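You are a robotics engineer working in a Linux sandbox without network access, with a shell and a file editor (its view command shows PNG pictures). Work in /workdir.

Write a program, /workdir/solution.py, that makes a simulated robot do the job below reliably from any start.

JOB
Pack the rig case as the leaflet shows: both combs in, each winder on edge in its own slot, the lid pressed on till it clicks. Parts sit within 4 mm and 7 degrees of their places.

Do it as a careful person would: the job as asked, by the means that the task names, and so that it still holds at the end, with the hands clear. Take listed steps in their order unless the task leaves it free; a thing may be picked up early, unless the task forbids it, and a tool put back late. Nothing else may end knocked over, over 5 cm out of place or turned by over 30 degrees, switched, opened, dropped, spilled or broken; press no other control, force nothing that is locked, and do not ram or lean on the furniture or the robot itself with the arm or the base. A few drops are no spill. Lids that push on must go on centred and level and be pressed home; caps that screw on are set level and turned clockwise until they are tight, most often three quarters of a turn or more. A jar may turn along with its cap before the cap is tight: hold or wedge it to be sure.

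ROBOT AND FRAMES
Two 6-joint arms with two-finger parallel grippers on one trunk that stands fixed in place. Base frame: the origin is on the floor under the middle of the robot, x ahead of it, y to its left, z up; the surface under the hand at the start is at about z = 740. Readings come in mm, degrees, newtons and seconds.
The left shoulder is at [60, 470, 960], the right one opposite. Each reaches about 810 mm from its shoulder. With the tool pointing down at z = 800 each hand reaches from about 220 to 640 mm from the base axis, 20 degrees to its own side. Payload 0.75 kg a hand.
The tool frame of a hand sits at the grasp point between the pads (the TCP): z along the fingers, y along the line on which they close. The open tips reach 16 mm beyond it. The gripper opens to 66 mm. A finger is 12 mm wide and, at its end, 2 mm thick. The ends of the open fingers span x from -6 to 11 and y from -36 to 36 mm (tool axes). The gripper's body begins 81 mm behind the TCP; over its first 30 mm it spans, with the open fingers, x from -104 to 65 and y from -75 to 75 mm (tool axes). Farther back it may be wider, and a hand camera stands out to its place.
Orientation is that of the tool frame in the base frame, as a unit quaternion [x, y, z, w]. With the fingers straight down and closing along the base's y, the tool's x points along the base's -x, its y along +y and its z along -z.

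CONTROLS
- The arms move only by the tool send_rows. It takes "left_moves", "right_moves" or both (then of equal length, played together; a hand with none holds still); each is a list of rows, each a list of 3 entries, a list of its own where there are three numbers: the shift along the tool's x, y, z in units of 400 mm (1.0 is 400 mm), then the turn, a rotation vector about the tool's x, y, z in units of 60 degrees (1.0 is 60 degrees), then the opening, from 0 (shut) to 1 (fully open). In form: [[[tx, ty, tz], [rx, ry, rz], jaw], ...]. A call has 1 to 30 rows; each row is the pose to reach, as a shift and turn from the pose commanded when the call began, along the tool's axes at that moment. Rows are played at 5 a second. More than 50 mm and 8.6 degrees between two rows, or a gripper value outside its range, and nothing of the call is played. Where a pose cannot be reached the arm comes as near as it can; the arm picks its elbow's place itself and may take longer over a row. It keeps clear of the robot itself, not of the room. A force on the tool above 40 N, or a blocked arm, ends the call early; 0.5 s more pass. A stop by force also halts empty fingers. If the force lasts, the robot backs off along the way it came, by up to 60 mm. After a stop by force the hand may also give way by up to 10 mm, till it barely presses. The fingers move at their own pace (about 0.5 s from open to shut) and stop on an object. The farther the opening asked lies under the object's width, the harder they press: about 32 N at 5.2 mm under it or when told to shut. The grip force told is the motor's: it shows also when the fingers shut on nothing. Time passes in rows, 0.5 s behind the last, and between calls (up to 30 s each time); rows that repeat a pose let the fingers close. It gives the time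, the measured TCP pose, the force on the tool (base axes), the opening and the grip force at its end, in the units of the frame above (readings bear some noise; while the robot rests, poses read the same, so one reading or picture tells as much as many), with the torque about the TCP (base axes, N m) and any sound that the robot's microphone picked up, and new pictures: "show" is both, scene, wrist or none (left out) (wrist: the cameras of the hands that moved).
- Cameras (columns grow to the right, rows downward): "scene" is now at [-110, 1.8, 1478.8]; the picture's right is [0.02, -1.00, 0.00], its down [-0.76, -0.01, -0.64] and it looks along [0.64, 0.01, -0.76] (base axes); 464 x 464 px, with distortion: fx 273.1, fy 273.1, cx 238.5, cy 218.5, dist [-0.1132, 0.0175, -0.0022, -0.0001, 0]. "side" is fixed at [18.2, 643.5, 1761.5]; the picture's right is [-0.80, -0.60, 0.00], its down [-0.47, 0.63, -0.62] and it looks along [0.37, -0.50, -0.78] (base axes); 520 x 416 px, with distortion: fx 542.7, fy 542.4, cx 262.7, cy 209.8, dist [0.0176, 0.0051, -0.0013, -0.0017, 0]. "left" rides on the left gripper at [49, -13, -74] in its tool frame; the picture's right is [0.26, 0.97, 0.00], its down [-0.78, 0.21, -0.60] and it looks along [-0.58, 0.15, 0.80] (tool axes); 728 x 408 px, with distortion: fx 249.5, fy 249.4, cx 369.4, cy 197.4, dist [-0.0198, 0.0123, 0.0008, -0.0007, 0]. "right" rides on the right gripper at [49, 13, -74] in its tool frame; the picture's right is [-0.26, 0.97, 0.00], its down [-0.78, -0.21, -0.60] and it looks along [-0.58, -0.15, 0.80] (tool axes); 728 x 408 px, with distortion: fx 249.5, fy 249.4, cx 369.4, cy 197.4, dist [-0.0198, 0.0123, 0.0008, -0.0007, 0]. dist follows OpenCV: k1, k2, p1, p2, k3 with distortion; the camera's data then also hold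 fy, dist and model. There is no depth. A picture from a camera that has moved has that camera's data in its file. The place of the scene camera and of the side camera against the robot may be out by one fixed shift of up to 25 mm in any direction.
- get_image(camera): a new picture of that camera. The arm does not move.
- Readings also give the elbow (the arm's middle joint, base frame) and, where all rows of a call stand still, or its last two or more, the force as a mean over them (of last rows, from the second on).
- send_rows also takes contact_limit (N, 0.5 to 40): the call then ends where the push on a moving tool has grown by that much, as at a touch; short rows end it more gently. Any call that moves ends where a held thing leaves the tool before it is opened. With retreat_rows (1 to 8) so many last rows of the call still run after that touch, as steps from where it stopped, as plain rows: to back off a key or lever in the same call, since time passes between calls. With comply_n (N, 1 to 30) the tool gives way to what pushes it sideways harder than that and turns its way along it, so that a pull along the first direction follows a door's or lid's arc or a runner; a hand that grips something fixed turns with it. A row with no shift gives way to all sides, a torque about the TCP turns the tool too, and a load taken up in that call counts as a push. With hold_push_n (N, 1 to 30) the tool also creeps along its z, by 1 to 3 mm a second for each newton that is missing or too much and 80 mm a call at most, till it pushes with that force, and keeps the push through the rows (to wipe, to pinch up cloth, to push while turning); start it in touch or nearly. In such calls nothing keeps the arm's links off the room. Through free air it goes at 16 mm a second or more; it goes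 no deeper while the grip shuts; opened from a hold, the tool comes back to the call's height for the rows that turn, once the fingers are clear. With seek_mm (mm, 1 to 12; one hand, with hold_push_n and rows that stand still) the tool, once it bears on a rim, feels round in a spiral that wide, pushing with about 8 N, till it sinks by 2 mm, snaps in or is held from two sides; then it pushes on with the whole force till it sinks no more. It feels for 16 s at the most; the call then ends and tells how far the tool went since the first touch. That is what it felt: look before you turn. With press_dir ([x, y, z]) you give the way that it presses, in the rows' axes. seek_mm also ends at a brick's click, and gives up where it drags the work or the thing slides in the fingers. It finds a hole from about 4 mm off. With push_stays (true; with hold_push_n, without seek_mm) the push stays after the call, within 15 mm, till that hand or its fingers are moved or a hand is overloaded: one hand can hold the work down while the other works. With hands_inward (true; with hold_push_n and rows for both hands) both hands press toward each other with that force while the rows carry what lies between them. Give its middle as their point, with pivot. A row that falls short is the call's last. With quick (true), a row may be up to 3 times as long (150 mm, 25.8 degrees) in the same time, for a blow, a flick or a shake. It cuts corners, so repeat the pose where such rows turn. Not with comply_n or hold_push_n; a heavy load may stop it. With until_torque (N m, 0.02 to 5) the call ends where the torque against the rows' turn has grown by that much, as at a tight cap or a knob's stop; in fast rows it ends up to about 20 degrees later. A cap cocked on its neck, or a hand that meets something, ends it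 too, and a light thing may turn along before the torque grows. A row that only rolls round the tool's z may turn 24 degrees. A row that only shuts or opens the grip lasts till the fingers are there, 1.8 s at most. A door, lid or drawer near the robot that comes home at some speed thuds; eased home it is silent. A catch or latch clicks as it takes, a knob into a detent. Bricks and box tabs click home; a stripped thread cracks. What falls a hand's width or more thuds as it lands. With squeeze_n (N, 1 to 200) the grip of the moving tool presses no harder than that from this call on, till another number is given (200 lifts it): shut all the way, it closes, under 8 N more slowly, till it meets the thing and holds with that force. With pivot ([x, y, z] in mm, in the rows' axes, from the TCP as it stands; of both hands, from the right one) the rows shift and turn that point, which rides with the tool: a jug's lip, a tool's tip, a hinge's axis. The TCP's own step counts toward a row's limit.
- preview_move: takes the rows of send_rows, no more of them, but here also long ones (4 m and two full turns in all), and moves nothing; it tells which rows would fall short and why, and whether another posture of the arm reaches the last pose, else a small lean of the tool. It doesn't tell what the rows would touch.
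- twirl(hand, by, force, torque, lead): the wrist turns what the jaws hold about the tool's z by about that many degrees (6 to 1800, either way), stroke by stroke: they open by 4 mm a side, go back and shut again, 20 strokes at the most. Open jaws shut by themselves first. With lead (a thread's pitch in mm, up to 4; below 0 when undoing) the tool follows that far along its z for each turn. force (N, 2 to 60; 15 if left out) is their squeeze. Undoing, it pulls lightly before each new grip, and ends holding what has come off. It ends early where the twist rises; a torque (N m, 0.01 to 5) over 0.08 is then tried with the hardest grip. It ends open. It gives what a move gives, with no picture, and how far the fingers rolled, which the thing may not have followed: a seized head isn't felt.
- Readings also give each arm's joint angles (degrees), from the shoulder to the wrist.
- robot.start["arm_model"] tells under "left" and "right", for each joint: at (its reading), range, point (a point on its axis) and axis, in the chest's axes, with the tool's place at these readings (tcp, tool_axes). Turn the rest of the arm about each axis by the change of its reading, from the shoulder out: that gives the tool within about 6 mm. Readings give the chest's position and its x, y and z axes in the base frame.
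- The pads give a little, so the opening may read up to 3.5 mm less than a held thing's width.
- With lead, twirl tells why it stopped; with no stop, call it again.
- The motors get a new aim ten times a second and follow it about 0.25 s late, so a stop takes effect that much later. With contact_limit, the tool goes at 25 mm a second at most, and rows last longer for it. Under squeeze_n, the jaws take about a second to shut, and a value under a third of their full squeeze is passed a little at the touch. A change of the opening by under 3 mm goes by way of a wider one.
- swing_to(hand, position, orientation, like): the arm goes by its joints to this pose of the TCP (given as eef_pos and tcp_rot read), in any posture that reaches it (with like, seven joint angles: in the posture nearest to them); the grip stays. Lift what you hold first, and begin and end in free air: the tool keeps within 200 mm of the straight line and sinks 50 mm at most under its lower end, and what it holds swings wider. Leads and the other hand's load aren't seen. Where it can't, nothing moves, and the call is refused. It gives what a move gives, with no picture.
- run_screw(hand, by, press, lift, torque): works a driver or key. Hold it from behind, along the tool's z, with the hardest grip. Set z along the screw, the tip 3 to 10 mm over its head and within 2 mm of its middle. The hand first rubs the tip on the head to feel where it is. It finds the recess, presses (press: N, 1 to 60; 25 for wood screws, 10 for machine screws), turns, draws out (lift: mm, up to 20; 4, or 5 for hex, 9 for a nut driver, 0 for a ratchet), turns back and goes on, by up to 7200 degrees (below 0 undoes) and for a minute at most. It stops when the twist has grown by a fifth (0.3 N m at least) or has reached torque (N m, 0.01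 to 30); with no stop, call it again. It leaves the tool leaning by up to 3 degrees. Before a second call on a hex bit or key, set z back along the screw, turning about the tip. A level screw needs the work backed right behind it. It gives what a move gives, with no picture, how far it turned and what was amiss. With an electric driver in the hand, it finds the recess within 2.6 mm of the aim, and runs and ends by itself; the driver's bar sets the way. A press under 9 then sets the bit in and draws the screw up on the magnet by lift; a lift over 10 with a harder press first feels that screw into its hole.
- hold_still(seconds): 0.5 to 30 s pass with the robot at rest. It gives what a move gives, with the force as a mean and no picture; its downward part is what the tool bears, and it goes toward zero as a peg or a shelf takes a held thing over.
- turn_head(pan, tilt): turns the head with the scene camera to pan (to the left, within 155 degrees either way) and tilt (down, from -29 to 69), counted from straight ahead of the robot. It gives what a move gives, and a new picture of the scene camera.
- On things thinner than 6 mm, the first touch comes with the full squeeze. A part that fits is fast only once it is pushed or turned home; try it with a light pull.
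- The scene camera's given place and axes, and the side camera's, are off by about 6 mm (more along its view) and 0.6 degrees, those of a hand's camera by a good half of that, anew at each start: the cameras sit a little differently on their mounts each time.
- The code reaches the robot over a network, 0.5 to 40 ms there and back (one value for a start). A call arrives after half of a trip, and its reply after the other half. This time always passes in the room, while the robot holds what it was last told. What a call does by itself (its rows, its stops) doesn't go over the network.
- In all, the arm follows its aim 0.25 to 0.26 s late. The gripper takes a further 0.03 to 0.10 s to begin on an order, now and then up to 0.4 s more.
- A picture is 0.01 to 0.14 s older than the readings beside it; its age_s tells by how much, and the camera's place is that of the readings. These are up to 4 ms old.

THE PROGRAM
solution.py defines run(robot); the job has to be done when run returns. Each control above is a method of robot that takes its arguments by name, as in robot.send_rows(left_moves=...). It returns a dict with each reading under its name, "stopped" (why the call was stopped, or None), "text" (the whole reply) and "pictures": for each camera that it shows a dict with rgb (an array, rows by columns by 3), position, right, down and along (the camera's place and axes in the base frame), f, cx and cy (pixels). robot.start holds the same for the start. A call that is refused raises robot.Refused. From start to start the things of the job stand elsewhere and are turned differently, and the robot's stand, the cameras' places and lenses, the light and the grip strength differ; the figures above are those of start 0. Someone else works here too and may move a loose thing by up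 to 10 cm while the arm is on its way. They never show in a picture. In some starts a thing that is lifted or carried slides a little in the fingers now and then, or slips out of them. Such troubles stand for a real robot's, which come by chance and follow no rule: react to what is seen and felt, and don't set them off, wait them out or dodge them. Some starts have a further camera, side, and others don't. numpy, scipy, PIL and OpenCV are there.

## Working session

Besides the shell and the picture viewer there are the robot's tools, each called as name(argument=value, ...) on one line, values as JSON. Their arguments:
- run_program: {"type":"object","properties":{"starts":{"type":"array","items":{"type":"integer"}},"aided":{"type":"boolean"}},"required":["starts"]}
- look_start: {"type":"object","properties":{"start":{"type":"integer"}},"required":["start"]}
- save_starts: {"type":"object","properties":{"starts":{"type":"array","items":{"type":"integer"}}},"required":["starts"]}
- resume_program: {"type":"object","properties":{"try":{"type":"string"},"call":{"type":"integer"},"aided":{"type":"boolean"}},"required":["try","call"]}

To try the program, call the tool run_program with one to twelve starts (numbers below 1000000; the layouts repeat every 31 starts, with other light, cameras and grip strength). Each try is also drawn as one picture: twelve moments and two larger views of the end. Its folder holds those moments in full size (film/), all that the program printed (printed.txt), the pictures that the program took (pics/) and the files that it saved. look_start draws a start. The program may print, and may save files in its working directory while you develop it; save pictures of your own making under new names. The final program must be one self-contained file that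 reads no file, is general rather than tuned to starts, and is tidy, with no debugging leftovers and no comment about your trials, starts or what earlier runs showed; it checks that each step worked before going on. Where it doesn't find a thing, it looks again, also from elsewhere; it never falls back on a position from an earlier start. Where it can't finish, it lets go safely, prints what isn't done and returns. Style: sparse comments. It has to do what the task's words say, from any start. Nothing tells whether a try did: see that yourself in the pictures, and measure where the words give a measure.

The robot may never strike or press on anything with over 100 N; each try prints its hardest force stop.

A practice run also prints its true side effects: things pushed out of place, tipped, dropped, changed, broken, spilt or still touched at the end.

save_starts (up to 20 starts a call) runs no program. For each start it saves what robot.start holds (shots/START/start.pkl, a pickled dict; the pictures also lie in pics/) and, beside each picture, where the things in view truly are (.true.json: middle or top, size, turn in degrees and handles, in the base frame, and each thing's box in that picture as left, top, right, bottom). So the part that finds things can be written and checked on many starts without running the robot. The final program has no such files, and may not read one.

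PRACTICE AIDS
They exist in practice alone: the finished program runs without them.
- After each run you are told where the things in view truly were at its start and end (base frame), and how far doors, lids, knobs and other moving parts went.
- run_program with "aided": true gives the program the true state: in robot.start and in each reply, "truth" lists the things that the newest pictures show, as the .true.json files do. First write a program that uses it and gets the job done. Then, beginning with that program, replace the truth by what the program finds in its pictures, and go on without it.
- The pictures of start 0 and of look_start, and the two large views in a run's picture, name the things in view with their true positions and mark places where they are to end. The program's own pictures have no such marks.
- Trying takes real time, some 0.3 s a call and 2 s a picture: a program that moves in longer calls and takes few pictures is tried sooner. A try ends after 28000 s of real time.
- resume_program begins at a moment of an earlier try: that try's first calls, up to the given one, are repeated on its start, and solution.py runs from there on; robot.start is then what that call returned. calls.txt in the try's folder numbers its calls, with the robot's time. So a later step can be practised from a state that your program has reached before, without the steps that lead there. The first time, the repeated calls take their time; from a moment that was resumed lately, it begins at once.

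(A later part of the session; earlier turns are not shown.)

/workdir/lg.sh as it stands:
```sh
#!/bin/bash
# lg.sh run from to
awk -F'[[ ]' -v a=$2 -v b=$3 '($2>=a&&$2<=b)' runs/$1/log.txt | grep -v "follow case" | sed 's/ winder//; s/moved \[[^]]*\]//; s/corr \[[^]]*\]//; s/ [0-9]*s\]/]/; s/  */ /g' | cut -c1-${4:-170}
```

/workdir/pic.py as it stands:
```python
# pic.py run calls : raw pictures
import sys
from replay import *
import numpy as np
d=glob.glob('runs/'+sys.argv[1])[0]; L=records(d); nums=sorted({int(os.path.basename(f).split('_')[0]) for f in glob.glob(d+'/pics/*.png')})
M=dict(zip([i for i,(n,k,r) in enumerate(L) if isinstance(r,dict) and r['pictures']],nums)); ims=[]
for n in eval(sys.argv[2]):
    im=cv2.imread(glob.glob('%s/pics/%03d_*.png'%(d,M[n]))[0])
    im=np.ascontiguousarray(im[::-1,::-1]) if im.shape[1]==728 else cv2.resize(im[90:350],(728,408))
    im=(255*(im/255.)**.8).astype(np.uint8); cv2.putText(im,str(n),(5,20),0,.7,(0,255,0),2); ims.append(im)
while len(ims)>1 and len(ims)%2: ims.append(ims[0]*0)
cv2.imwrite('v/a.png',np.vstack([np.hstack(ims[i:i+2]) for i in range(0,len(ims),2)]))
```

run_program(starts=[12433,12412,12445,12415,12426,12446,12404,12411,12418,12450])

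```text
start 12433: the program ran to its end; ended at 1592 s after 854 calls; force stops 0; side effects: none; picture: runs/037_start12433/film.png
truly, at the start (base frame, mm): slotted comb middle [311.0, -110.0, 755.0], turned -178.0 degrees; long red winder middle [474.0, 157.0, 767.0], turned -90.0 degrees; long yellow winder middle [520.0, 157.0, 767.0], turned -90.0 degrees; long blue winder middle [344.0, 156.0, 767.0], turned 121.0 degrees; long orange winder middle [652.0, 57.0, 755.0], turned -90.0 degrees; long green winder middle [428.0, 157.0, 767.0], turned -90.0 degrees; slotted comb middle [630.0, -126.0, 760.0], turned 6.0 degrees; short blue winder middle [670.0, 196.0, 751.0], turned -116.0 degrees; short green winder middle [600.0, 35.0, 767.0], turned -90.0 degrees; short orange winder middle [375.0, -170.0, 767.0], turned 103.0 degrees; short red winder middle [375.0, 57.0, 767.0], turned 17.0 degrees; short yellow winder middle [508.0, 35.0, 767.0], turned -90.0 degrees; case lid middle [480.0, -444.0, 777.0], turned -21.0 degrees; red boot sock middle [527.0, 394.0, 745.0], its own corners (two of the hem, then the upper outer ends) [[708.0, 350.0, 748.0], [534.0, 478.0, 743.0], [334.0, 378.0, 743.0], [370.0, 315.0, 752.0]], the middle of its top edge [555.0, 383.0, 746.0], 100% lying open; rig case middle [507.0, -155.0, 764.0], turned -90.0 degrees; case kit board middle [482.0, -155.0, 750.0], turned -90.0 degrees
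truly, at the end (base frame, mm): slotted comb middle [507.0, -110.0, 764.0], turned -90.0 degrees; long red winder middle [455.0, -111.0, 774.0], turned -90.0 degrees; long yellow winder middle [481.0, -112.0, 774.0], turned -90.0 degrees; long blue winder middle [507.0, -110.0, 774.0], turned 91.0 degrees; long orange winder middle [533.0, -109.0, 774.0], turned -88.0 degrees; long green winder middle [559.0, -110.0, 774.0], turned -89.0 degrees; slotted comb middle [506.0, -224.0, 764.0], turned -90.0 degrees; short blue winder middle [649.0, 204.0, 753.0], turned -90.0 degrees; short green winder middle [479.0, -224.0, 774.0], turned -90.0 degrees; short orange winder middle [506.0, -226.0, 774.0], turned -90.0 degrees; short red winder middle [532.0, -223.0, 774.0], turned 90.0 degrees; short yellow winder middle [558.0, -223.0, 774.0], turned -90.0 degrees; case lid middle [480.0, -444.0, 777.0], turned -21.0 degrees; red boot sock middle [527.0, 394.0, 745.0], its own corners (two of the hem, then the upper outer ends) [[708.0, 350.0, 748.0], [534.0, 478.0, 743.0], [334.0, 378.0, 743.0], [370.0, 315.0, 752.0]], the middle of its top edge [555.0, 383.0, 746.0], 100% lying open; red boot sock middle [527.0, 331.0, 743.0], its own corners (two of the hem, then the upper outer ends) [[708.0, 287.0, 746.0], [533.0, 415.0, 741.0], [333.0, 316.0, 742.0], [370.0, 250.0, 746.0]], the middle of its top edge [555.0, 319.0, 742.0], 100% lying open
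short blue winder: not seen between the fingers
short blue winder: did not slide as meant
short blue winder: does not sit right
short blue winder: does not sit right
short blue winder: does not sit right
short blue winder: does not sit right
short blue winder: does not sit right
short blue winder: does not sit right
Stopped: gave up on the short blue winder. Not in place: short blue winder, lid. The lid is not pressed home.

start 12412: the program ran to its end; ended at 701 s after 479 calls; force stops 0; side effects: none; picture: runs/037_start12412/film.png
truly, at the start (base frame, mm): slotted comb middle [247.0, -225.0, 755.0], turned 179.0 degrees; long red winder middle [424.0, 207.0, 767.0], turned -90.0 degrees; long yellow winder middle [470.0, 207.0, 767.0], turned -90.0 degrees; long blue winder middle [297.0, 220.0, 767.0], turned 75.0 degrees; long orange winder middle [516.0, 207.0, 767.0], turned -90.0 degrees; long green winder middle [260.0, -21.0, 755.0], turned -89.0 degrees; slotted comb middle [314.0, -171.0, 760.0], turned 0.0 degrees; short blue winder middle [578.0, 243.0, 767.0], turned 34.0 degrees; short green winder middle [576.0, 17.0, 767.0], turned 66.0 degrees; short orange winder middle [412.0, 85.0, 767.0], turned -90.0 degrees; short red winder middle [366.0, 85.0, 767.0], turned -90.0 degrees; short yellow winder middle [458.0, 85.0, 767.0], turned -90.0 degrees; case lid middle [410.0, -438.0, 777.0], turned 21.0 degrees; case kit board middle [432.0, -105.0, 750.0], turned -90.0 degrees; rig case middle [457.0, -105.0, 764.0], turned -90.0 degrees; case leaflet middle [723.0, -106.0, 873.0], turned -87.0 degrees
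truly, at the end (base frame, mm): slotted comb middle [457.0, -174.0, 764.0], turned 90.0 degrees; long red winder middle [405.0, -59.0, 774.0], turned -91.0 degrees; long yellow winder middle [431.0, -60.0, 774.0], turned -90.0 degrees; long blue winder middle [457.0, -60.0, 774.0], turned -90.0 degrees; long orange winder middle [483.0, -61.0, 774.0], turned -91.0 degrees; long green winder middle [509.0, -60.0, 774.0], turned 90.0 degrees; slotted comb middle [457.0, -60.0, 764.0], turned -90.0 degrees; short blue winder middle [405.0, -175.0, 774.0], turned -90.0 degrees; short green winder middle [431.0, -175.0, 774.0], turned 90.0 degrees; short orange winder middle [458.0, -174.0, 774.0], turned -89.0 degrees; short red winder middle [484.0, -174.0, 774.0], turned -90.0 degrees; short yellow winder middle [509.0, -174.0, 774.0], turned -90.0 degrees; case lid middle [457.0, -105.0, 796.0], turned -90.0 degrees; red boot sock middle [477.0, 444.0, 745.0], its own corners (two of the hem, then the upper outer ends) [[658.0, 400.0, 748.0], [484.0, 528.0, 743.0], [284.0, 428.0, 743.0], [320.0, 365.0, 752.0]], the middle of its top edge [505.0, 433.0, 746.0], 100% lying open; red boot sock middle [477.0, 381.0, 743.0], its own corners (two of the hem, then the upper outer ends) [[658.0, 337.0, 746.0], [483.0, 465.0, 741.0], [283.0, 366.0, 742.0], [320.0, 300.0, 746.0]], the middle of its top edge [505.0, 369.0, 742.0], 100% lying open
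The case is packed and its lid has clicked.

start 12445: the program ran to its end; ended at 743 s after 518 calls; force stops 0; side effects: none; picture: runs/037_start12445/film.png
truly, at the start (base frame, mm): slotted comb middle [364.0, 1.0, 760.0], turned 0.0 degrees; long red winder middle [474.0, 207.0, 767.0], turned -90.0 degrees; long yellow winder middle [520.0, 207.0, 767.0], turned -90.0 degrees; long blue winder middle [348.0, 217.0, 767.0], turned -99.0 degrees; long orange winder middle [566.0, 207.0, 767.0], turned -90.0 degrees; long green winder middle [445.0, 147.0, 767.0], turned 86.0 degrees; slotted comb middle [364.0, -171.0, 760.0], turned 0.0 degrees; short blue winder middle [628.0, 240.0, 767.0], turned 57.0 degrees; short green winder middle [302.0, 107.0, 755.0], turned -84.0 degrees; short orange winder middle [623.0, 71.0, 767.0], turned 90.0 degrees; short red winder middle [416.0, 85.0, 767.0], turned -90.0 degrees; short yellow winder middle [519.0, 50.0, 767.0], turned 175.0 degrees; case lid middle [426.0, -414.0, 777.0], turned -164.0 degrees; case kit board middle [482.0, -105.0, 750.0], turned -90.0 degrees; rig case middle [507.0, -105.0, 764.0], turned -90.0 degrees; red boot sock middle [527.0, 381.0, 743.0], its own corners (two of the hem, then the upper outer ends) [[708.0, 337.0, 746.0], [533.0, 465.0, 741.0], [333.0, 366.0, 742.0], [370.0, 300.0, 746.0]], the middle of its top edge [555.0, 369.0, 742.0], 100% lying open
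truly, at the end (base frame, mm): slotted comb middle [507.0, -59.0, 764.0], turned -90.0 degrees; long red winder middle [455.0, -58.0, 774.0], turned -90.0 degrees; long yellow winder middle [481.0, -58.0, 774.0], turned -91.0 degrees; long blue winder middle [507.0, -59.0, 774.0], turned -90.0 degrees; long orange winder middle [533.0, -58.0, 774.0], turned -91.0 degrees; long green winder middle [559.0, -58.0, 774.0], turned 90.0 degrees; slotted comb middle [507.0, -173.0, 764.0], turned 90.0 degrees; short blue winder middle [455.0, -173.0, 774.0], turned 90.0 degrees; short green winder middle [482.0, -171.0, 774.0], turned 90.0 degrees; short orange winder middle [507.0, -173.0, 774.0], turned 90.0 degrees; short red winder middle [533.0, -172.0, 774.0], turned -90.0 degrees; short yellow winder middle [559.0, -173.0, 774.0], turned 90.0 degrees; case lid middle [507.0, -104.0, 795.0], turned 90.0 degrees; red boot sock middle [527.0, 444.0, 745.0], its own corners (two of the hem, then the upper outer ends) [[708.0, 400.0, 748.0], [534.0, 528.0, 743.0], [334.0, 428.0, 743.0], [370.0, 365.0, 752.0]], the middle of its top edge [555.0, 433.0, 746.0], 100% lying open; red boot sock middle [527.0, 381.0, 743.0], its own corners (two of the hem, then the upper outer ends) [[708.0, 337.0, 746.0], [533.0, 465.0, 741.0], [333.0, 366.0, 742.0], [370.0, 300.0, 746.0]], the middle of its top edge [555.0, 369.0, 742.0], 100% lying open
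The case is packed and its lid has clicked.

start 12415: the program ran to its end; ended at 796 s after 551 calls; force stops 0; side effects: none; picture: runs/037_start12415/film.png
truly, at the start (base frame, mm): slotted comb middle [364.0, 1.0, 760.0], turned 0.0 degrees; long red winder middle [474.0, 207.0, 767.0], turned -90.0 degrees; long yellow winder middle [520.0, 207.0, 767.0], turned -90.0 degrees; long blue winder middle [382.0, 207.0, 767.0], turned -90.0 degrees; long orange winder middle [566.0, 207.0, 767.0], turned -90.0 degrees; long green winder middle [428.0, 207.0, 767.0], turned -90.0 degrees; slotted comb middle [334.0, -187.0, 760.0], turned -16.0 degrees; short blue winder middle [554.0, 85.0, 767.0], turned -90.0 degrees; short green winder middle [641.0, 185.0, 767.0], turned 14.0 degrees; short orange winder middle [462.0, 85.0, 767.0], turned -90.0 degrees; short red winder middle [640.0, -43.0, 767.0], turned 77.0 degrees; short yellow winder middle [630.0, 256.0, 767.0], turned -134.0 degrees; case lid middle [482.0, -360.0, 777.0], turned 0.0 degrees; rig case middle [507.0, -105.0, 764.0], turned -90.0 degrees; case kit board middle [482.0, -105.0, 750.0], turned -90.0 degrees; red boot sock middle [527.0, 444.0, 745.0], its own corners (two of the hem, then the upper outer ends) [[708.0, 400.0, 748.0], [534.0, 528.0, 743.0], [334.0, 428.0, 743.0], [370.0, 365.0, 752.0]], the middle of its top edge [555.0, 433.0, 746.0], 100% lying open
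truly, at the end (base frame, mm): slotted comb middle [508.0, -59.0, 764.0], turned -90.0 degrees; long red winder middle [456.0, -59.0, 774.0], turned -90.0 degrees; long yellow winder middle [482.0, -59.0, 774.0], turned -90.0 degrees; long blue winder middle [508.0, -60.0, 774.0], turned -90.0 degrees; long orange winder middle [534.0, -59.0, 774.0], turned -91.0 degrees; long green winder middle [560.0, -59.0, 774.0], turned -90.0 degrees; slotted comb middle [508.0, -173.0, 764.0], turned 90.0 degrees; short blue winder middle [456.0, -172.0, 774.0], turned -90.0 degrees; short green winder middle [482.0, -173.0, 774.0], turned 90.0 degrees; short orange winder middle [508.0, -174.0, 774.0], turned -90.0 degrees; short red winder middle [534.0, -173.0, 774.0], turned 90.0 degrees; short yellow winder middle [560.0, -172.0, 774.0], turned -90.0 degrees; case lid middle [508.0, -104.0, 796.0], turned -90.0 degrees; red boot sock middle [527.0, 444.0, 745.0], its own corners (two of the hem, then the upper outer ends) [[708.0, 400.0, 748.0], [534.0, 528.0, 743.0], [334.0, 428.0, 743.0], [370.0, 365.0, 752.0]], the middle of its top edge [555.0, 433.0, 746.0], 100% lying open; red boot sock middle [527.0, 381.0, 743.0], its own corners (two of the hem, then the upper outer ends) [[708.0, 337.0, 746.0], [533.0, 465.0, 741.0], [333.0, 366.0, 742.0], [370.0, 300.0, 746.0]], the middle of its top edge [555.0, 369.0, 742.0], 100% lying open
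The case is packed and its lid has clicked.

start 12426: the program ran to its end; ended at 936 s after 588 calls; force stops 0; side effects: none; picture: runs/037_start12426/film.png
truly, at the start (base frame, mm): slotted comb middle [364.0, -49.0, 760.0], turned 0.0 degrees; long red winder middle [474.0, 157.0, 767.0], turned -90.0 degrees; long yellow winder middle [520.0, 157.0, 767.0], turned -90.0 degrees; long blue winder middle [326.0, 138.0, 767.0], turned 78.0 degrees; long orange winder middle [566.0, 157.0, 767.0], turned -90.0 degrees; long green winder middle [405.0, 159.0, 767.0], turned 80.0 degrees; slotted comb middle [359.0, -365.0, 760.0], turned -129.0 degrees; short blue winder middle [664.0, -182.0, 745.0], turned 86.0 degrees; short green winder middle [630.0, 28.0, 767.0], turned -96.0 degrees; short orange winder middle [462.0, 35.0, 767.0], turned -90.0 degrees; short red winder middle [300.0, -60.0, 755.0], turned 92.0 degrees; short yellow winder middle [649.0, 150.0, 766.0], turned 175.0 degrees; case lid middle [562.0, -425.0, 777.0], turned 79.0 degrees; case kit board middle [482.0, -155.0, 750.0], turned -90.0 degrees; rig case middle [507.0, -155.0, 764.0], turned -90.0 degrees; red boot sock middle [527.0, 331.0, 743.0], its own corners (two of the hem, then the upper outer ends) [[708.0, 287.0, 746.0], [533.0, 415.0, 741.0], [333.0, 316.0, 742.0], [370.0, 250.0, 746.0]], the middle of its top edge [555.0, 319.0, 742.0], 100% lying open
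truly, at the end (base frame, mm): slotted comb middle [507.0, -109.0, 764.0], turned 90.0 degrees; long red winder middle [455.0, -109.0, 774.0], turned -90.0 degrees; long yellow winder middle [481.0, -108.0, 774.0], turned -92.0 degrees; long blue winder middle [506.0, -110.0, 774.0], turned 89.0 degrees; long orange winder middle [533.0, -110.0, 774.0], turned -90.0 degrees; long green winder middle [558.0, -109.0, 774.0], turned 90.0 degrees; slotted comb middle [507.0, -223.0, 764.0], turned -90.0 degrees; short blue winder middle [455.0, -224.0, 774.0], turned 90.0 degrees; short green winder middle [481.0, -223.0, 774.0], turned 90.0 degrees; short orange winder middle [507.0, -223.0, 774.0], turned -90.0 degrees; short red winder middle [533.0, -223.0, 774.0], turned -90.0 degrees; short yellow winder middle [559.0, -221.0, 774.0], turned 90.0 degrees; case lid middle [507.0, -154.0, 796.0], turned 90.0 degrees; red boot sock middle [527.0, 394.0, 745.0], its own corners (two of the hem, then the upper outer ends) [[708.0, 350.0, 748.0], [534.0, 478.0, 743.0], [334.0, 378.0, 743.0], [370.0, 315.0, 752.0]], the middle of its top edge [555.0, 383.0, 746.0], 100% lying open; red boot sock middle [527.0, 331.0, 743.0], its own corners (two of the hem, then the upper outer ends) [[708.0, 287.0, 746.0], [533.0, 415.0, 741.0], [333.0, 316.0, 742.0], [370.0, 250.0, 746.0]], the middle of its top edge [555.0, 319.0, 742.0], 100% lying open; rig case middle [507.0, -155.0, 764.0], turned -90.0 degrees
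short blue winder: did not slide as meant
The case is packed and its lid has clicked.

start 12446: the program ran to its end; ended at 784 s after 528 calls; force stops 0; side effects: none; picture: runs/037_start12446/film.png
truly, at the start (base frame, mm): slotted comb middle [364.0, 1.0, 760.0], turned 0.0 degrees; long red winder middle [474.0, 207.0, 767.0], turned -90.0 degrees; long yellow winder middle [520.0, 207.0, 767.0], turned -90.0 degrees; long blue winder middle [382.0, 207.0, 767.0], turned -90.0 degrees; long orange winder middle [566.0, 207.0, 767.0], turned -90.0 degrees; long green winder middle [428.0, 207.0, 767.0], turned -90.0 degrees; slotted comb middle [334.0, -187.0, 760.0], turned -16.0 degrees; short blue winder middle [554.0, 85.0, 767.0], turned -90.0 degrees; short green winder middle [641.0, 185.0, 767.0], turned 14.0 degrees; short orange winder middle [462.0, 85.0, 767.0], turned -90.0 degrees; short red winder middle [640.0, -43.0, 767.0], turned 77.0 degrees; short yellow winder middle [630.0, 256.0, 767.0], turned -134.0 degrees; case lid middle [482.0, -360.0, 777.0], turned 0.0 degrees; rig case middle [507.0, -105.0, 764.0], turned -90.0 degrees; case kit board middle [482.0, -105.0, 750.0], turned -90.0 degrees; red boot sock middle [527.0, 444.0, 745.0], its own corners (two of the hem, then the upper outer ends) [[707.0, 401.0, 748.0], [533.0, 528.0, 743.0], [334.0, 428.0, 743.0], [370.0, 365.0, 752.0]], the middle of its top edge [555.0, 434.0, 746.0], 100% lying open
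truly, at the end (base frame, mm): slotted comb middle [507.0, -58.0, 764.0], turned -90.0 degrees; long red winder middle [455.0, -58.0, 774.0], turned -89.0 degrees; long yellow winder middle [480.0, -59.0, 774.0], turned -90.0 degrees; long blue winder middle [506.0, -59.0, 774.0], turned 90.0 degrees; long orange winder middle [533.0, -60.0, 774.0], turned -91.0 degrees; long green winder middle [558.0, -59.0, 774.0], turned -90.0 degrees; slotted comb middle [508.0, -173.0, 764.0], turned 90.0 degrees; short blue winder middle [456.0, -173.0, 774.0], turned -90.0 degrees; short green winder middle [482.0, -173.0, 774.0], turned -89.0 degrees; short orange winder middle [508.0, -173.0, 774.0], turned -89.0 degrees; short red winder middle [534.0, -173.0, 774.0], turned 92.0 degrees; short yellow winder middle [560.0, -172.0, 774.0], turned -90.0 degrees; case lid middle [507.0, -104.0, 795.0], turned -90.0 degrees; red boot sock middle [527.0, 444.0, 745.0], its own corners (two of the hem, then the upper outer ends) [[707.0, 401.0, 748.0], [533.0, 528.0, 743.0], [334.0, 428.0, 743.0], [370.0, 365.0, 752.0]], the middle of its top edge [555.0, 434.0, 746.0], 100% lying open; red boot sock middle [527.0, 381.0, 743.0], its own corners (two of the hem, then the upper outer ends) [[708.0, 338.0, 746.0], [533.0, 465.0, 741.0], [332.0, 366.0, 742.0], [370.0, 300.0, 746.0]], the middle of its top edge [555.0, 370.0, 742.0], 100% lying open
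The case is packed and its lid has clicked.

start 12404: the program ran to its end; ended at 958 s after 619 calls; force stops 0; side effects: none; picture: runs/037_start12404/film.png
truly, at the start (base frame, mm): slotted comb middle [414.0, 101.0, 760.0], turned 0.0 degrees; long red winder middle [524.0, 307.0, 767.0], turned -90.0 degrees; long yellow winder middle [570.0, 307.0, 767.0], turned -90.0 degrees; long blue winder middle [432.0, 307.0, 767.0], turned -90.0 degrees; long orange winder middle [719.0, 286.0, 763.0], turned -162.0 degrees; long green winder middle [384.0, 305.0, 767.0], turned -113.0 degrees; slotted comb middle [414.0, -71.0, 760.0], turned 0.0 degrees; short blue winder middle [687.0, 108.0, 767.0], turned -85.0 degrees; short green winder middle [344.0, 87.0, 745.0], turned 110.0 degrees; short orange winder middle [512.0, 185.0, 767.0], turned -90.0 degrees; short red winder middle [344.0, -140.0, 745.0], turned -70.0 degrees; short yellow winder middle [558.0, 185.0, 767.0], turned -90.0 degrees; case lid middle [502.0, -327.0, 777.0], turned -161.0 degrees; case kit board middle [532.0, -5.0, 750.0], turned -90.0 degrees; rig case middle [557.0, -5.0, 764.0], turned -90.0 degrees
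truly, at the end (base frame, mm): slotted comb middle [558.0, 41.0, 764.0], turned 90.0 degrees; long red winder middle [506.0, 41.0, 774.0], turned -90.0 degrees; long yellow winder middle [532.0, 41.0, 774.0], turned -90.0 degrees; long blue winder middle [558.0, 40.0, 774.0], turned 89.0 degrees; long orange winder middle [584.0, 40.0, 774.0], turned 90.0 degrees; long green winder middle [610.0, 40.0, 774.0], turned 90.0 degrees; slotted comb middle [557.0, -74.0, 764.0], turned -90.0 degrees; short blue winder middle [505.0, -74.0, 774.0], turned -90.0 degrees; short green winder middle [531.0, -73.0, 774.0], turned 90.0 degrees; short orange winder middle [557.0, -73.0, 774.0], turned -89.0 degrees; short red winder middle [584.0, -74.0, 774.0], turned 90.0 degrees; short yellow winder middle [609.0, -74.0, 774.0], turned -89.0 degrees; case lid middle [558.0, -4.0, 796.0], turned -90.0 degrees; red boot sock middle [577.0, 481.0, 743.0], its own corners (two of the hem, then the upper outer ends) [[758.0, 438.0, 746.0], [583.0, 565.0, 741.0], [382.0, 466.0, 742.0], [420.0, 400.0, 746.0]], the middle of its top edge [605.0, 470.0, 742.0], 100% lying open; red boot sock middle [577.0, 544.0, 745.0], its own corners (two of the hem, then the upper outer ends) [[757.0, 501.0, 748.0], [583.0, 628.0, 743.0], [384.0, 528.0, 743.0], [420.0, 465.0, 752.0]], the middle of its top edge [605.0, 534.0, 746.0], 100% lying open
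comb: not seen between the fingers
comb: not where it was
The case is packed and its lid has clicked.

start 12411: the program ran to its end; ended at 819 s after 496 calls; force stops 0; side effects: none; picture: runs/037_start12411/film.png
truly, at the start (base frame, mm): slotted comb middle [314.0, 51.0, 760.0], turned 0.0 degrees; long red winder middle [495.0, 103.0, 767.0], turned 0.0 degrees; long yellow winder middle [470.0, 257.0, 767.0], turned -90.0 degrees; long blue winder middle [332.0, 257.0, 767.0], turned -90.0 degrees; long orange winder middle [516.0, 257.0, 767.0], turned -90.0 degrees; long green winder middle [378.0, 257.0, 767.0], turned -90.0 degrees; slotted comb middle [314.0, -121.0, 760.0], turned 0.0 degrees; short blue winder middle [623.0, 275.0, 745.0], turned -105.0 degrees; short green winder middle [276.0, 295.0, 767.0], turned 116.0 degrees; short orange winder middle [412.0, 135.0, 767.0], turned -90.0 degrees; short red winder middle [243.0, 96.0, 745.0], turned -74.0 degrees; short yellow winder middle [347.0, 46.0, 767.0], turned -90.0 degrees; case lid middle [490.0, -357.0, 777.0], turned 164.0 degrees; rig case middle [457.0, -55.0, 764.0], turned -90.0 degrees; case kit board middle [432.0, -55.0, 750.0], turned -90.0 degrees
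truly, at the end (base frame, mm): slotted comb middle [457.0, -9.0, 764.0], turned 90.0 degrees; long red winder middle [405.0, -9.0, 774.0], turned -90.0 degrees; long yellow winder middle [431.0, -10.0, 774.0], turned -90.0 degrees; long blue winder middle [457.0, -9.0, 774.0], turned 90.0 degrees; long orange winder middle [483.0, -9.0, 774.0], turned -90.0 degrees; long green winder middle [509.0, -10.0, 774.0], turned -90.0 degrees; slotted comb middle [457.0, -123.0, 764.0], turned 90.0 degrees; short blue winder middle [405.0, -124.0, 774.0], turned -89.0 degrees; short green winder middle [431.0, -122.0, 774.0], turned -90.0 degrees; short orange winder middle [457.0, -123.0, 774.0], turned -90.0 degrees; short red winder middle [483.0, -124.0, 774.0], turned 90.0 degrees; short yellow winder middle [509.0, -123.0, 774.0], turned -90.0 degrees; case lid middle [458.0, -54.0, 796.0], turned -90.0 degrees; red boot sock middle [477.0, 494.0, 745.0], its own corners (two of the hem, then the upper outer ends) [[658.0, 450.0, 748.0], [484.0, 578.0, 743.0], [284.0, 478.0, 743.0], [320.0, 415.0, 752.0]], the middle of its top edge [505.0, 483.0, 746.0], 100% lying open; red boot sock middle [477.0, 431.0, 743.0], its own corners (two of the hem, then the upper outer ends) [[658.0, 387.0, 746.0], [483.0, 515.0, 741.0], [283.0, 416.0, 742.0], [320.0, 350.0, 746.0]], the middle of its top edge [505.0, 419.0, 742.0], 100% lying open
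The case is packed and its lid has clicked.

start 12418: the program ran to its end; ended at 681 s after 448 calls; force stops 0; side effects: none; picture: runs/037_start12418/film.png
truly, at the start (base frame, mm): slotted comb middle [364.0, 151.0, 760.0], turned 0.0 degrees; long red winder middle [474.0, 357.0, 767.0], turned -90.0 degrees; long yellow winder middle [520.0, 357.0, 767.0], turned -90.0 degrees; long blue winder middle [382.0, 357.0, 767.0], turned -90.0 degrees; long orange winder middle [566.0, 357.0, 767.0], turned -90.0 degrees; long green winder middle [338.0, 309.0, 767.0], turned -96.0 degrees; slotted comb middle [305.0, -55.0, 755.0], turned -5.0 degrees; short blue winder middle [616.0, 368.0, 767.0], turned 62.0 degrees; short green winder middle [600.0, 235.0, 767.0], turned -90.0 degrees; short orange winder middle [492.0, 204.0, 767.0], turned 179.0 degrees; short red winder middle [308.0, 146.0, 755.0], turned -91.0 degrees; short yellow winder middle [332.0, 41.0, 767.0], turned 1.0 degrees; case lid middle [492.0, -291.0, 777.0], turned 96.0 degrees; case kit board middle [482.0, 45.0, 750.0], turned -90.0 degrees; rig case middle [507.0, 45.0, 764.0], turned -90.0 degrees
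truly, at the end (base frame, mm): slotted comb middle [507.0, 90.0, 764.0], turned -90.0 degrees; long red winder middle [456.0, 91.0, 774.0], turned -90.0 degrees; long yellow winder middle [482.0, 90.0, 774.0], turned -90.0 degrees; long blue winder middle [507.0, 91.0, 774.0], turned 90.0 degrees; long orange winder middle [534.0, 90.0, 774.0], turned 90.0 degrees; long green winder middle [559.0, 91.0, 774.0], turned -90.0 degrees; slotted comb middle [507.0, -24.0, 764.0], turned 90.0 degrees; short blue winder middle [456.0, -24.0, 774.0], turned -90.0 degrees; short green winder middle [482.0, -25.0, 774.0], turned -89.0 degrees; short orange winder middle [508.0, -23.0, 774.0], turned 90.0 degrees; short red winder middle [533.0, -23.0, 774.0], turned -90.0 degrees; short yellow winder middle [560.0, -23.0, 774.0], turned 91.0 degrees; case lid middle [508.0, 45.0, 795.0], turned -90.0 degrees; red boot sock middle [527.0, 531.0, 743.0], its own corners (two of the hem, then the upper outer ends) [[708.0, 488.0, 746.0], [533.0, 615.0, 741.0], [332.0, 516.0, 742.0], [370.0, 450.0, 746.0]], the middle of its top edge [555.0, 520.0, 742.0], 100% lying open; red boot sock middle [527.0, 594.0, 745.0], its own corners (two of the hem, then the upper outer ends) [[707.0, 551.0, 748.0], [533.0, 678.0, 743.0], [334.0, 578.0, 743.0], [370.0, 515.0, 752.0]], the middle of its top edge [555.0, 584.0, 746.0], 100% lying open
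The case is packed and its lid has clicked.

start 12450: the program ran to its end; ended at 734 s after 494 calls; force stops 0; side effects: none; picture: runs/037_start12450/film.png
truly, at the start (base frame, mm): slotted comb middle [364.0, -49.0, 760.0], turned 0.0 degrees; long red winder middle [474.0, 157.0, 767.0], turned -90.0 degrees; long yellow winder middle [520.0, 157.0, 767.0], turned -90.0 degrees; long blue winder middle [382.0, 157.0, 767.0], turned -90.0 degrees; long orange winder middle [589.0, 169.0, 767.0], turned -93.0 degrees; long green winder middle [428.0, 157.0, 767.0], turned -90.0 degrees; slotted comb middle [364.0, -221.0, 760.0], turned 0.0 degrees; short blue winder middle [554.0, 35.0, 767.0], turned -90.0 degrees; short green winder middle [634.0, 169.0, 767.0], turned -140.0 degrees; short orange winder middle [308.0, 61.0, 755.0], turned -80.0 degrees; short red winder middle [416.0, 35.0, 767.0], turned -90.0 degrees; short yellow winder middle [487.0, 34.0, 767.0], turned 90.0 degrees; case lid middle [499.0, -488.0, 777.0], turned 130.0 degrees; rig case middle [507.0, -155.0, 764.0], turned -90.0 degrees; case kit board middle [482.0, -155.0, 750.0], turned -90.0 degrees; case leaflet middle [819.0, -170.0, 873.0], turned -98.0 degrees
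truly, at the end (base frame, mm): slotted comb middle [507.0, -109.0, 764.0], turned -90.0 degrees; long red winder middle [455.0, -108.0, 774.0], turned -90.0 degrees; long yellow winder middle [481.0, -110.0, 774.0], turned -91.0 degrees; long blue winder middle [507.0, -108.0, 774.0], turned -90.0 degrees; long orange winder middle [533.0, -109.0, 774.0], turned -88.0 degrees; long green winder middle [559.0, -109.0, 774.0], turned -89.0 degrees; slotted comb middle [508.0, -223.0, 764.0], turned 90.0 degrees; short blue winder middle [456.0, -222.0, 774.0], turned -89.0 degrees; short green winder middle [482.0, -223.0, 774.0], turned -89.0 degrees; short orange winder middle [508.0, -223.0, 774.0], turned 90.0 degrees; short red winder middle [534.0, -223.0, 774.0], turned -90.0 degrees; short yellow winder middle [560.0, -222.0, 774.0], turned 90.0 degrees; case lid middle [508.0, -154.0, 796.0], turned -90.0 degrees; red boot sock middle [527.0, 394.0, 745.0], its own corners (two of the hem, then the upper outer ends) [[708.0, 350.0, 748.0], [534.0, 478.0, 743.0], [334.0, 378.0, 743.0], [370.0, 315.0, 752.0]], the middle of its top edge [555.0, 383.0, 746.0], 100% lying open; red boot sock middle [527.0, 331.0, 743.0], its own corners (two of the hem, then the upper outer ends) [[708.0, 287.0, 746.0], [533.0, 415.0, 741.0], [333.0, 316.0, 742.0], [370.0, 250.0, 746.0]], the middle of its top edge [555.0, 319.0, 742.0], 100% lying open; rig case middle [508.0, -154.0, 764.0], turned -90.0 degrees
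The case is packed and its lid has clicked.
```

```bash
cd /workdir; grep -E "PLAN short blue|SAY|dragged|identify short blue" runs/037_start12433/log.txt | sed 's/ winder//; s/ [0-9]*s\]/]/; s/  */ /g; s/skew \[[^]]*\]//; s/short blue//' | cut -c1-135 | head -34; cat src/h_plan.py
```

```text
[33] identify  0.71
[41] dragged off [-2.3 -7.8 -0.6 -0.1 -0.1 -2.3]
[407] PLAN  at [163.5 351.1 -1.2] left pass cost 54.48 face 3 pad [-12. 0. 3.8] pitch 48.0  goal [-111.2 135.3 85. ] lean 45.0
[411] PLAN  at [163.5 350.9 -4.7] left pass cost 50.7 face 3 pad [0. 0. 3.6] pitch 32.0  goal [-111.2 135.3 85. ] lean 45.0
[417] SAY : not seen between the fingers
[427] PLAN  at [163.7 350.4 -2.7] left pass cost 51.6 face 3 pad [0. 0. 3.8] pitch -40.0  goal [-111.2 135.3 85. ] lean 45.0
[430] PLAN  at [168.5 353.3 -6.7] left drag cost 60.35 face 3 pad [0.3 -0.9 11.4] pitch -34.38  goal [174.5 353.3 -7.5] lean 90.0
[436] dragged off [-8.7 -2.4 5.7 10.4 27.3 -6.9]
[436] PLAN  at [165.8 350.8 -1.8] left drag cost 66.77 face 3 pad [11.7 4.3 10.4] pitch 51.92  goal [185.8 350.8 -7.5] lean 90.0
[444] dragged off [-22.6 4.1 7.3 11.8 28.2 5.1]
[444] PLAN  at [163.2 354.9 -0.3] left drag cost 78.55 face 3 pad [3.1 4.4 10.3] pitch 54.13  goal [175.2 314.9 -7.5] lean 90.0
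[451] dragged off [-19.3 42.6 7. 10.9 29.4 6.1]
[451] PLAN  at [156. 357.5 -0.5] left drag cost 61.99 face 3 pad [-3.5 4.3 10.3] pitch 55.51  goal [176. 317.5 -7.5] lean 90.0
[458] dragged off [-30.2 42.1 7.2 7.7 31.8 12.6]
[458] PLAN  at [145.7 359.6 -0.3] left drag cost 31.02 face 3 pad [-6.1 4.5 10.5] pitch -61.26  goal [180.7 359.6 -7.5] lean 90.0
[466] SAY : did not slide as meant
[471] identify  0.39
[473] identify  0.87
[486] PLAN  at [142. 360.7 1.1] left drag cost 23.02 face 1 pad [5.2 6.1 9.5] pitch 70.77  goal [177. 360.7 -7.5] lean 90.0
[496] dragged off [-34.7 0.2 7.9 -1.2 43.1 0. ]
[496] PLAN  at [142.4 360.9 0.3] left drag cost 22.6 face 1 pad [5.1 6. 9.6] pitch 70.45  goal [177.4 360.9 -7.5] lean 90.0
[503] dragged off [-33.9 0.2 8.8 -1.4 42.4 -0.3]
[503] PLAN  at [143.5 361.1 1.3] left drag cost 22.68 face 1 pad [5.2 5.9 9.6] pitch 69.79  goal [178.5 361.1 -7.5] lean 90.0
[510] dragged off [-35.1 -0.2 8.7 -1.7 41.6 -0.6]
[510] PLAN  at [143.4 360.9 1.2] left drag cost 22.44 face 1 pad [6.1 5.8 9.7] pitch 68.99  goal [178.4 360.9 -7.5] lean 90.0
[517] dragged off [-35.5 0.2 8.7 -1.7 41.3 -0.4]
[517] PLAN  at [142.9 361.1 1.1] left drag cost 22.32 face 1 pad [6. 5.7 9.8] pitch 68.7  goal [177.9 361.1 -7.5] lean 90.0
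[524] dragged off [-35.2 0.2 8.7 -2.1 41.5 -0.5]
[524] PLAN  at [142.7 361.3 1.2] left drag cost 21.79 face 1 pad [7.3 5.8 9.7] pitch 68.92  goal [177.7 361.3 -7.5] lean 90.0
[531] dragged off [-34.9 -0.3 8.7 -1.9 42. -0.8]
[538] SAY : does not sit right
[543] identify  0.80
[551] PLAN  at [142.4 360.7 1.7] left drag cost 23.68 face 1 pad [2.2 5.9 9.6] pitch 69.45  goal [177.4 360.7 -7.5] lean 90.0
[558] dragged off [-34.8 0.3 8. -1.1 42.4 -0.2]


# ---------------------------------------------------------------- choosing a grasp

Plan = collections.namedtuple('Plan', 'cost arm face grasp span held purpose goal')
HOVER = 55.


def girth(thing, face):
    """Half the width between the fingers and half the height, for a grasp from that face."""
    return thing.handle[[2, 1] if face % 2 else [1, 2]]


def grasps(thing, face):
    """Tool poses in the part's frame that take it from that face, and their costs."""
    length, top = thing.handle[0], girth(thing, face)[1]
    offsets = [-39, -13, 13, 39] if thing.kind == 'comb' else [x for x in range(-48, 49, 12) if abs(x) < length - 12]
    tools, costs = [], []
    for flip, pitch, offset, shallow in itertools.product((0, 180), range(-48, 49, 8), offsets, (0, 4)):
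        lowest = (TIP - PAD)[2] * np.cos(pitch * DEG) + 5 * abs(np.sin(pitch * DEG))
        height = max(top - 7, lowest + 1.2 - top) + shallow
        if height - lowest < top - 6:
            tools.append(turn(EX, 90 * face) @ turn(EZ, flip) @ pose((offset, 0, height)) @ DOWN
                         @ turn(EY, pitch) @ pose(-PAD))
            wanted = .55 * length * np.sign(pitch + .1) * (face % 2)
            costs.append(((pitch - 20) / 24) ** 2 + ((offset - wanted) / (18 if thing.winder else 12)) ** 2 + shallow)
    return np.array(tools), np.array(costs)


def pick_costs(arm, thing, T, face, tools, terrain):
    """For each grasp the cheapest way to make it, askew if the arm is too short for a square one."""
    width, top = girth(thing, face)
    U = turn(EX, 90 * face)
    pads = np.tile(np.eye(4), (len(tools), 1, 1))
    pads[:, :3, 3] = tools[:, :3] @ np.r_[PAD, 1]
    best, made, spans = np.full(len(tools), np.inf), tools.copy(), np.zeros(len(tools))
    resting = terrain.depth(apply(T, thing.hull), 4) + 3
    skews = [(((roll * width / 10) ** 2 / min(top, 12) + (yaw / 7) ** 2), roll, yaw)
             for roll in range(-30, 31, 5) for yaw in range(-48, 49, 8) if width * abs(np.sin(roll * DEG)) < .35 * top]
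    for penalty, roll, yaw in sorted(skews):
        lift = (width + 5) * abs(np.sin(roll * DEG)) * (top < 10)
        slants = np.abs([roll, yaw]) * DEG
        span = (2 * width + 10 * np.sin(slants).sum()) / np.cos(slants).prod()
        local = pads @ U @ pose(lift * EZ) @ turn(EZ, yaw) @ turn(EX, roll) @ inv(U) @ np.linalg.inv(pads) @ tools
        world = T @ local
        cost = penalty + np.maximum(arm.strain(world), arm.strain(shifted(world, HOVER * EZ)) / 2)
        hopeful = np.flatnonzero(cost < best)
        swung = apply(world[hopeful] @ np.linalg.inv(tools[hopeful]), thing.hull)
        cost[hopeful] += terrain.crowding(world[hopeful], span + 10) + (terrain.depth(swung, 4) - resting).clip(0) / 2
        better = cost < best
        best[better], made[better], spans[better] = cost[better], local[better], span
    return best, made, spans


def goal_costs(arm, thing, face, tools, goals, penalties, terrain=None):
    """For each grasp the cheapest of the part's goal poses, and its cost."""
    world = goals[:, None] @ tools
    cost = penalties[:, None] + np.maximum(arm.strain(world), arm.strain(shifted(world, HOVER * EZ)) / 2)
    cost[world[..., 2, 2] > -.4] = np.inf
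    if terrain:
        cost[np.isfinite(cost)] += terrain.crowding(world[np.isfinite(cost)], 2 * girth(thing, face)[0] + 6)
    return cost.min(0), goals[cost.argmin(0)]


def homes(thing):
    """The part's packed poses with their costs; a winder may go into its slot leaning a little."""
    foot, scale = -thing.half[2] * EZ * .5, 3 if thing.winder else .8
    options = [(like, (lean / scale) ** 2) for lean in range(-12, 13, 2)
               for like in thing.likes(thing.home @ about(foot, turn(EX, lean)))]
    return tuple(np.array(column) for column in zip(*options))


def free_spots(thing, face, terrain, otherwise):
    """Poses with that face up on empty parts of the board; if there is none, the pose `otherwise`."""
    stance = turn(EZ, 90) @ turn(EX, -90 * face)
    hull = apply(stance, thing.hull)
    places = lattice((-145, -330), (95, 330), (15, 30)) @ np.eye(2, 3) - hull[:, 2].min() * EZ
    free = terrain.height(places[:, None] + hull, 20).max(1) < 1
    free &= terrain.height(places[:, None] + 1.2 * hull.clip(-70, 70)).min(1) > -1
    return np.array([pose(place) @ turn(EZ, yaw) @ stance for place in places[free] for yaw in (0, 180)] or [otherwise])


def plan_move(cell, thing, giver=None):
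    """The best next move for a part: home, or first onto the board, into the other hand, or along the table."""
    terrain, plans = cell.terrain(thing), []
    face = thing.face(EZ - EY * giver.side if giver else EZ)
    upright = face % 2 == 0 if thing.winder else face == 0
    tools, base = grasps(thing, face)
    spots = free_spots(thing, face, terrain, giver.source if giver else thing.pose)
    onward = norm(spots[:, :3, 3] - thing.pose[:3, 3]) / 300 + (5 if upright or giver else 15)
    homeward = upright and thing is cell.due
    homing = {arm: goal_costs(arm, thing, face, tools, *homes(thing), terrain) for arm in cell.arms if homeward}
    if homeward:
        onward += np.min([(arm.strain(spots[:, None] @ tools) + base + homing[arm][0]).min(1) for arm in homing], 0)
    for arm in cell.arms:
        if arm is giver:
            continue
        cost, made, spans = pick_costs(arm, thing, thing.pose, face, tools, terrain)
        if giver:
            hand = np.vstack([finger_points(2 * girth(thing, face)[0] + 16), HOUSING_POINTS])
            room = hand_distance(apply(inv(giver.tool) @ thing.pose @ made, hand), giver.width + 10)
            cost += (10 - room).clip(0) ** 2
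        routes = {'aside': goal_costs(arm, thing, face, tools, spots, onward)}
        if homeward:
            routes['home'] = homing[arm]
        elif not (upright or giver):
            routes['pass'] = pass_costs(arm, thing, face, tools, terrain)
        for purpose, (ending, goals) in routes.items():
            k = np.argmin(base + cost + ending)
            plans.append(Plan(base[k] + cost[k] + ending[k], arm, face, made[k], spans[k], tools[k], purpose, goals[k]))
    if not giver and girth(thing, face)[1] < 10 and cheapest(plans).cost > 20:
        plans += drag_plans(cell, thing, face, terrain)
    best = cheapest(plans)
    if best.cost > 150:
        raise Setback('no grasp in reach')
    return best


def pass_costs(arm, thing, face, tools, terrain):
    """As goal_costs, for holding the part out between the arms with its next face and a free end toward the other."""
    place = pose((*apply(arm.stand, 390 * EX)[:2], 85)) @ turn(EX, -45 * arm.side)
    goals = np.array([place @ turn(EZ, yaw) @ turn(EX, -90 * face) for yaw in (0, 180)])
    bottom_offered = (goals[:, 2, 2] < 0) * (2 if thing.winder or face == 2 else 40)
    cost, goals = goal_costs(arm, thing, face, tools, goals, bottom_offered, terrain)
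    covered = apply(tools, PAD - np.outer([15, 70], EZ))[..., 0]
    free_end = thing.half[0] + np.maximum(covered.min(1), -covered.max(1))
    return cost + (48 - free_end).clip(0) ** 2 / 2, goals


def drag_plans(cell, thing, face, terrain):
    """Ways to slide a flat part under a fingertip to where it can be grasped."""
    (tools, base), top = grasps(thing, face), girth(thing, face)[1]
    level = turn(EZ, heading(thing.pose[:3, 0])) @ turn(EX, -90 * face)
    core = thing.hull * (1 - [8, 1, 4] / thing.half)
    lying, along = apply(thing.pose, core), thing.pose[:3, 0]
    xs = np.unique(np.clip(thing.pose[0, 3] + np.array([-25, -12, -6, 0, 6, 12, 20, 35]), TABLE_EDGE + 12, 205))
    for x, dy in itertools.product(xs, (0, -40, 40, -100, 100, -170, 170, -250, 250)):
        goal = shifted(level, (x, thing.pose[1, 3] + dy, 0))
        ground = terrain.height(apply(goal, core))
        goal[2, 3] = ground.max() + top
        offset = gap(thing.pose, goal)[:3]
        swept = lying + np.linspace(0, offset * [1, 1, 0], 30)[:, None]
        free = terrain.depth(swept, 0).max() < terrain.depth(lying, 0) + 1 and abs(goal[1, 3]) < 410 - thing.half[0]
        if free and np.ptp(ground) < 1 and norm(offset[:2]) > 3 * max(1, -offset[2]):
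            cost = min((pick_costs(arm, thing, goal, face, tools, terrain)[0] + base).min() for arm in cell.arms)
            ahead, downhill = np.clip(offset @ along / 300, -.35, .35), -5 * along[2]
            spot = thing.pose[:3, 3] + along * thing.half[0] * np.clip(ahead + downhill, -.55, .55) + top * EZ
            effort, arm, tool = plan_touch(cell, terrain, spot, -10 * EZ, offset - 10 * EZ)
            grasp = inv(thing.pose) @ tool
            cost += 8 - min(12 * abs(downhill), 9) + norm(offset) / 50 + effort / 2
            yield Plan(cost, arm, face, grasp, 0, grasp, 'drag', goal)


def plan_aside(cell, arm):
    """A free place on the board for what the hand holds; if need be, setting it down swivels it in the fingers."""
    thing, terrain, options = arm.load, cell.terrain(), []
    face = thing.face(-arm.tool[:3, 2])
    spots = free_spots(thing, face, terrain, arm.source)
    way = norm(spots[:, :3, 3] - thing.pose[:3, 3]) / 100 - 2 * spots[:, :3, 0] @ thing.pose[:3, 0]
    for swivel in range(-24, 25, 8):
        tools = spots @ inv(about(PAD, turn(EY, swivel)) @ arm.grip)
        cost = way + arm.strain(tools) + terrain.crowding(tools, arm.width + 6) + abs(swivel)
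        options.append((cost.min(), tools[cost.argmin()] @ arm.grip))
    cost, goal = cheapest(options)
    if not np.isfinite(cost):
        raise Setback('no free place in reach')
    return goal


def plan_touch(cell, terrain, spot, *ways):
    """The cost, the arm and the pose of its shut fingers on a point, from where they can push these ways."""
    options = []
    for arm in cell.arms:
        tools = arm.leanings(spot) @ DOWN @ pose(-TIP)
        tools[:, :3, 3] += tools[:, :3, 0] * np.clip(30 * tools[:, 2, :1], -5, 5)
        cost = sum(arm.strain(shifted(tools, way)) for way in (HOVER * EZ, *ways)) + 8 * (1 + tools[:, 2, 2])
        cost += terrain.crowding(shifted(tools, 2 * EZ), 0) + 4 * abs(tools[:, 2, 1]) + .5 * (arm in cell.parked)
        options.append((cost.min(), arm, tools[cost.argmin()]))
    return cheapest(options)
```

```bash
cd /workdir && export OMP_NUM_THREADS=1 && ./lg.sh 037_start12433 407 470 150 | grep -v "follow comb\|PLAN" | head -48; python3 pic.py 037_start12433 "(411,417,430,436,466,496)"
```

```text
[407] look right n 311 share 0.78 w 66.0
[407] follow short green True 96 0.97 
[407] released off [-0.5 2.6 0.2 -0.1 0.5 -0. ]
[411] look left n 333 share 0.87 w 65.6
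[411] follow short blue True 71 0.74 
[413] look left n 301 share 0.89 w 65.6
[413] follow short blue True 79 0.71 
[414] pickmiss 0 [-0.5 -6. ] jaw 64.9 span 48.9
[415] pickmiss 1 [-0.8 -7.2] jaw 64.9 span 48.9
[417] look left n 198 share 0.81 w 65.6
[417] follow short blue False 77 0.48 
[417] SAY short blue: not seen between the fingers
[420] look left n 402 share 0.86 w 65.6
[420] confirm long red 157 0.92
[420] confirm long yellow 144 0.94
[420] confirm short red 51 0.94
[420] confirm short orange 50 0.85
[420] confirm short green 52 0.91
[423] look right n 421 share 0.8 w 66.0
[423] confirm long orange 168 0.97
[423] confirm long green 113 0.93
[425] look right n 253 share 0.73 w 66.0
[425] confirm long blue 106 0.95
[427] look right n 306 share 0.86 w 66.0
[427] confirm short yellow 83 0.92
[430] look left n 71 share 0.84 w 65.6
[430] follow short blue True 86 0.82 
[432] look left UNLOCATED n 0 share 0.0 w 65.6
[432] follow short blue True 95 0.68 
[436] look left UNLOCATED n 0 share 0.0 w 66.0
[436] follow short blue True 88 0.97 
[436] dragged off [-8.7 -2.4 5.7 10.4 27.3 -6.9]
[439] look left n 290 share 0.8 w 66.0
[439] follow short blue True 38 0.41 
[444] look left n 273 share 0.75 w 66.0
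[444] follow short blue True 53 0.51 
[444] dragged off [-22.6 4.1 7.3 11.8 28.2 5.1]
[446] look left n 318 share 0.8 w 66.0
[446] follow short blue True 28 0.4 
[451] look left n 373 share 0.8 w 66.0
[451] follow short blue True 33 0.69 
[451] dragged off [-19.3 42.6 7. 10.9 29.4 6.1]
[453] look left n 339 share 0.79 w 66.0
[453] follow short blue True 26 0.35 
[458] look left n 363 share 0.76 w 65.9
[458] follow short blue True 24 0.51 
[458] dragged off [-30.2 42.1 7.2 7.7 31.8 12.6]
[461] look left UNLOCATED n 0 share 0.0 w 65.9
```

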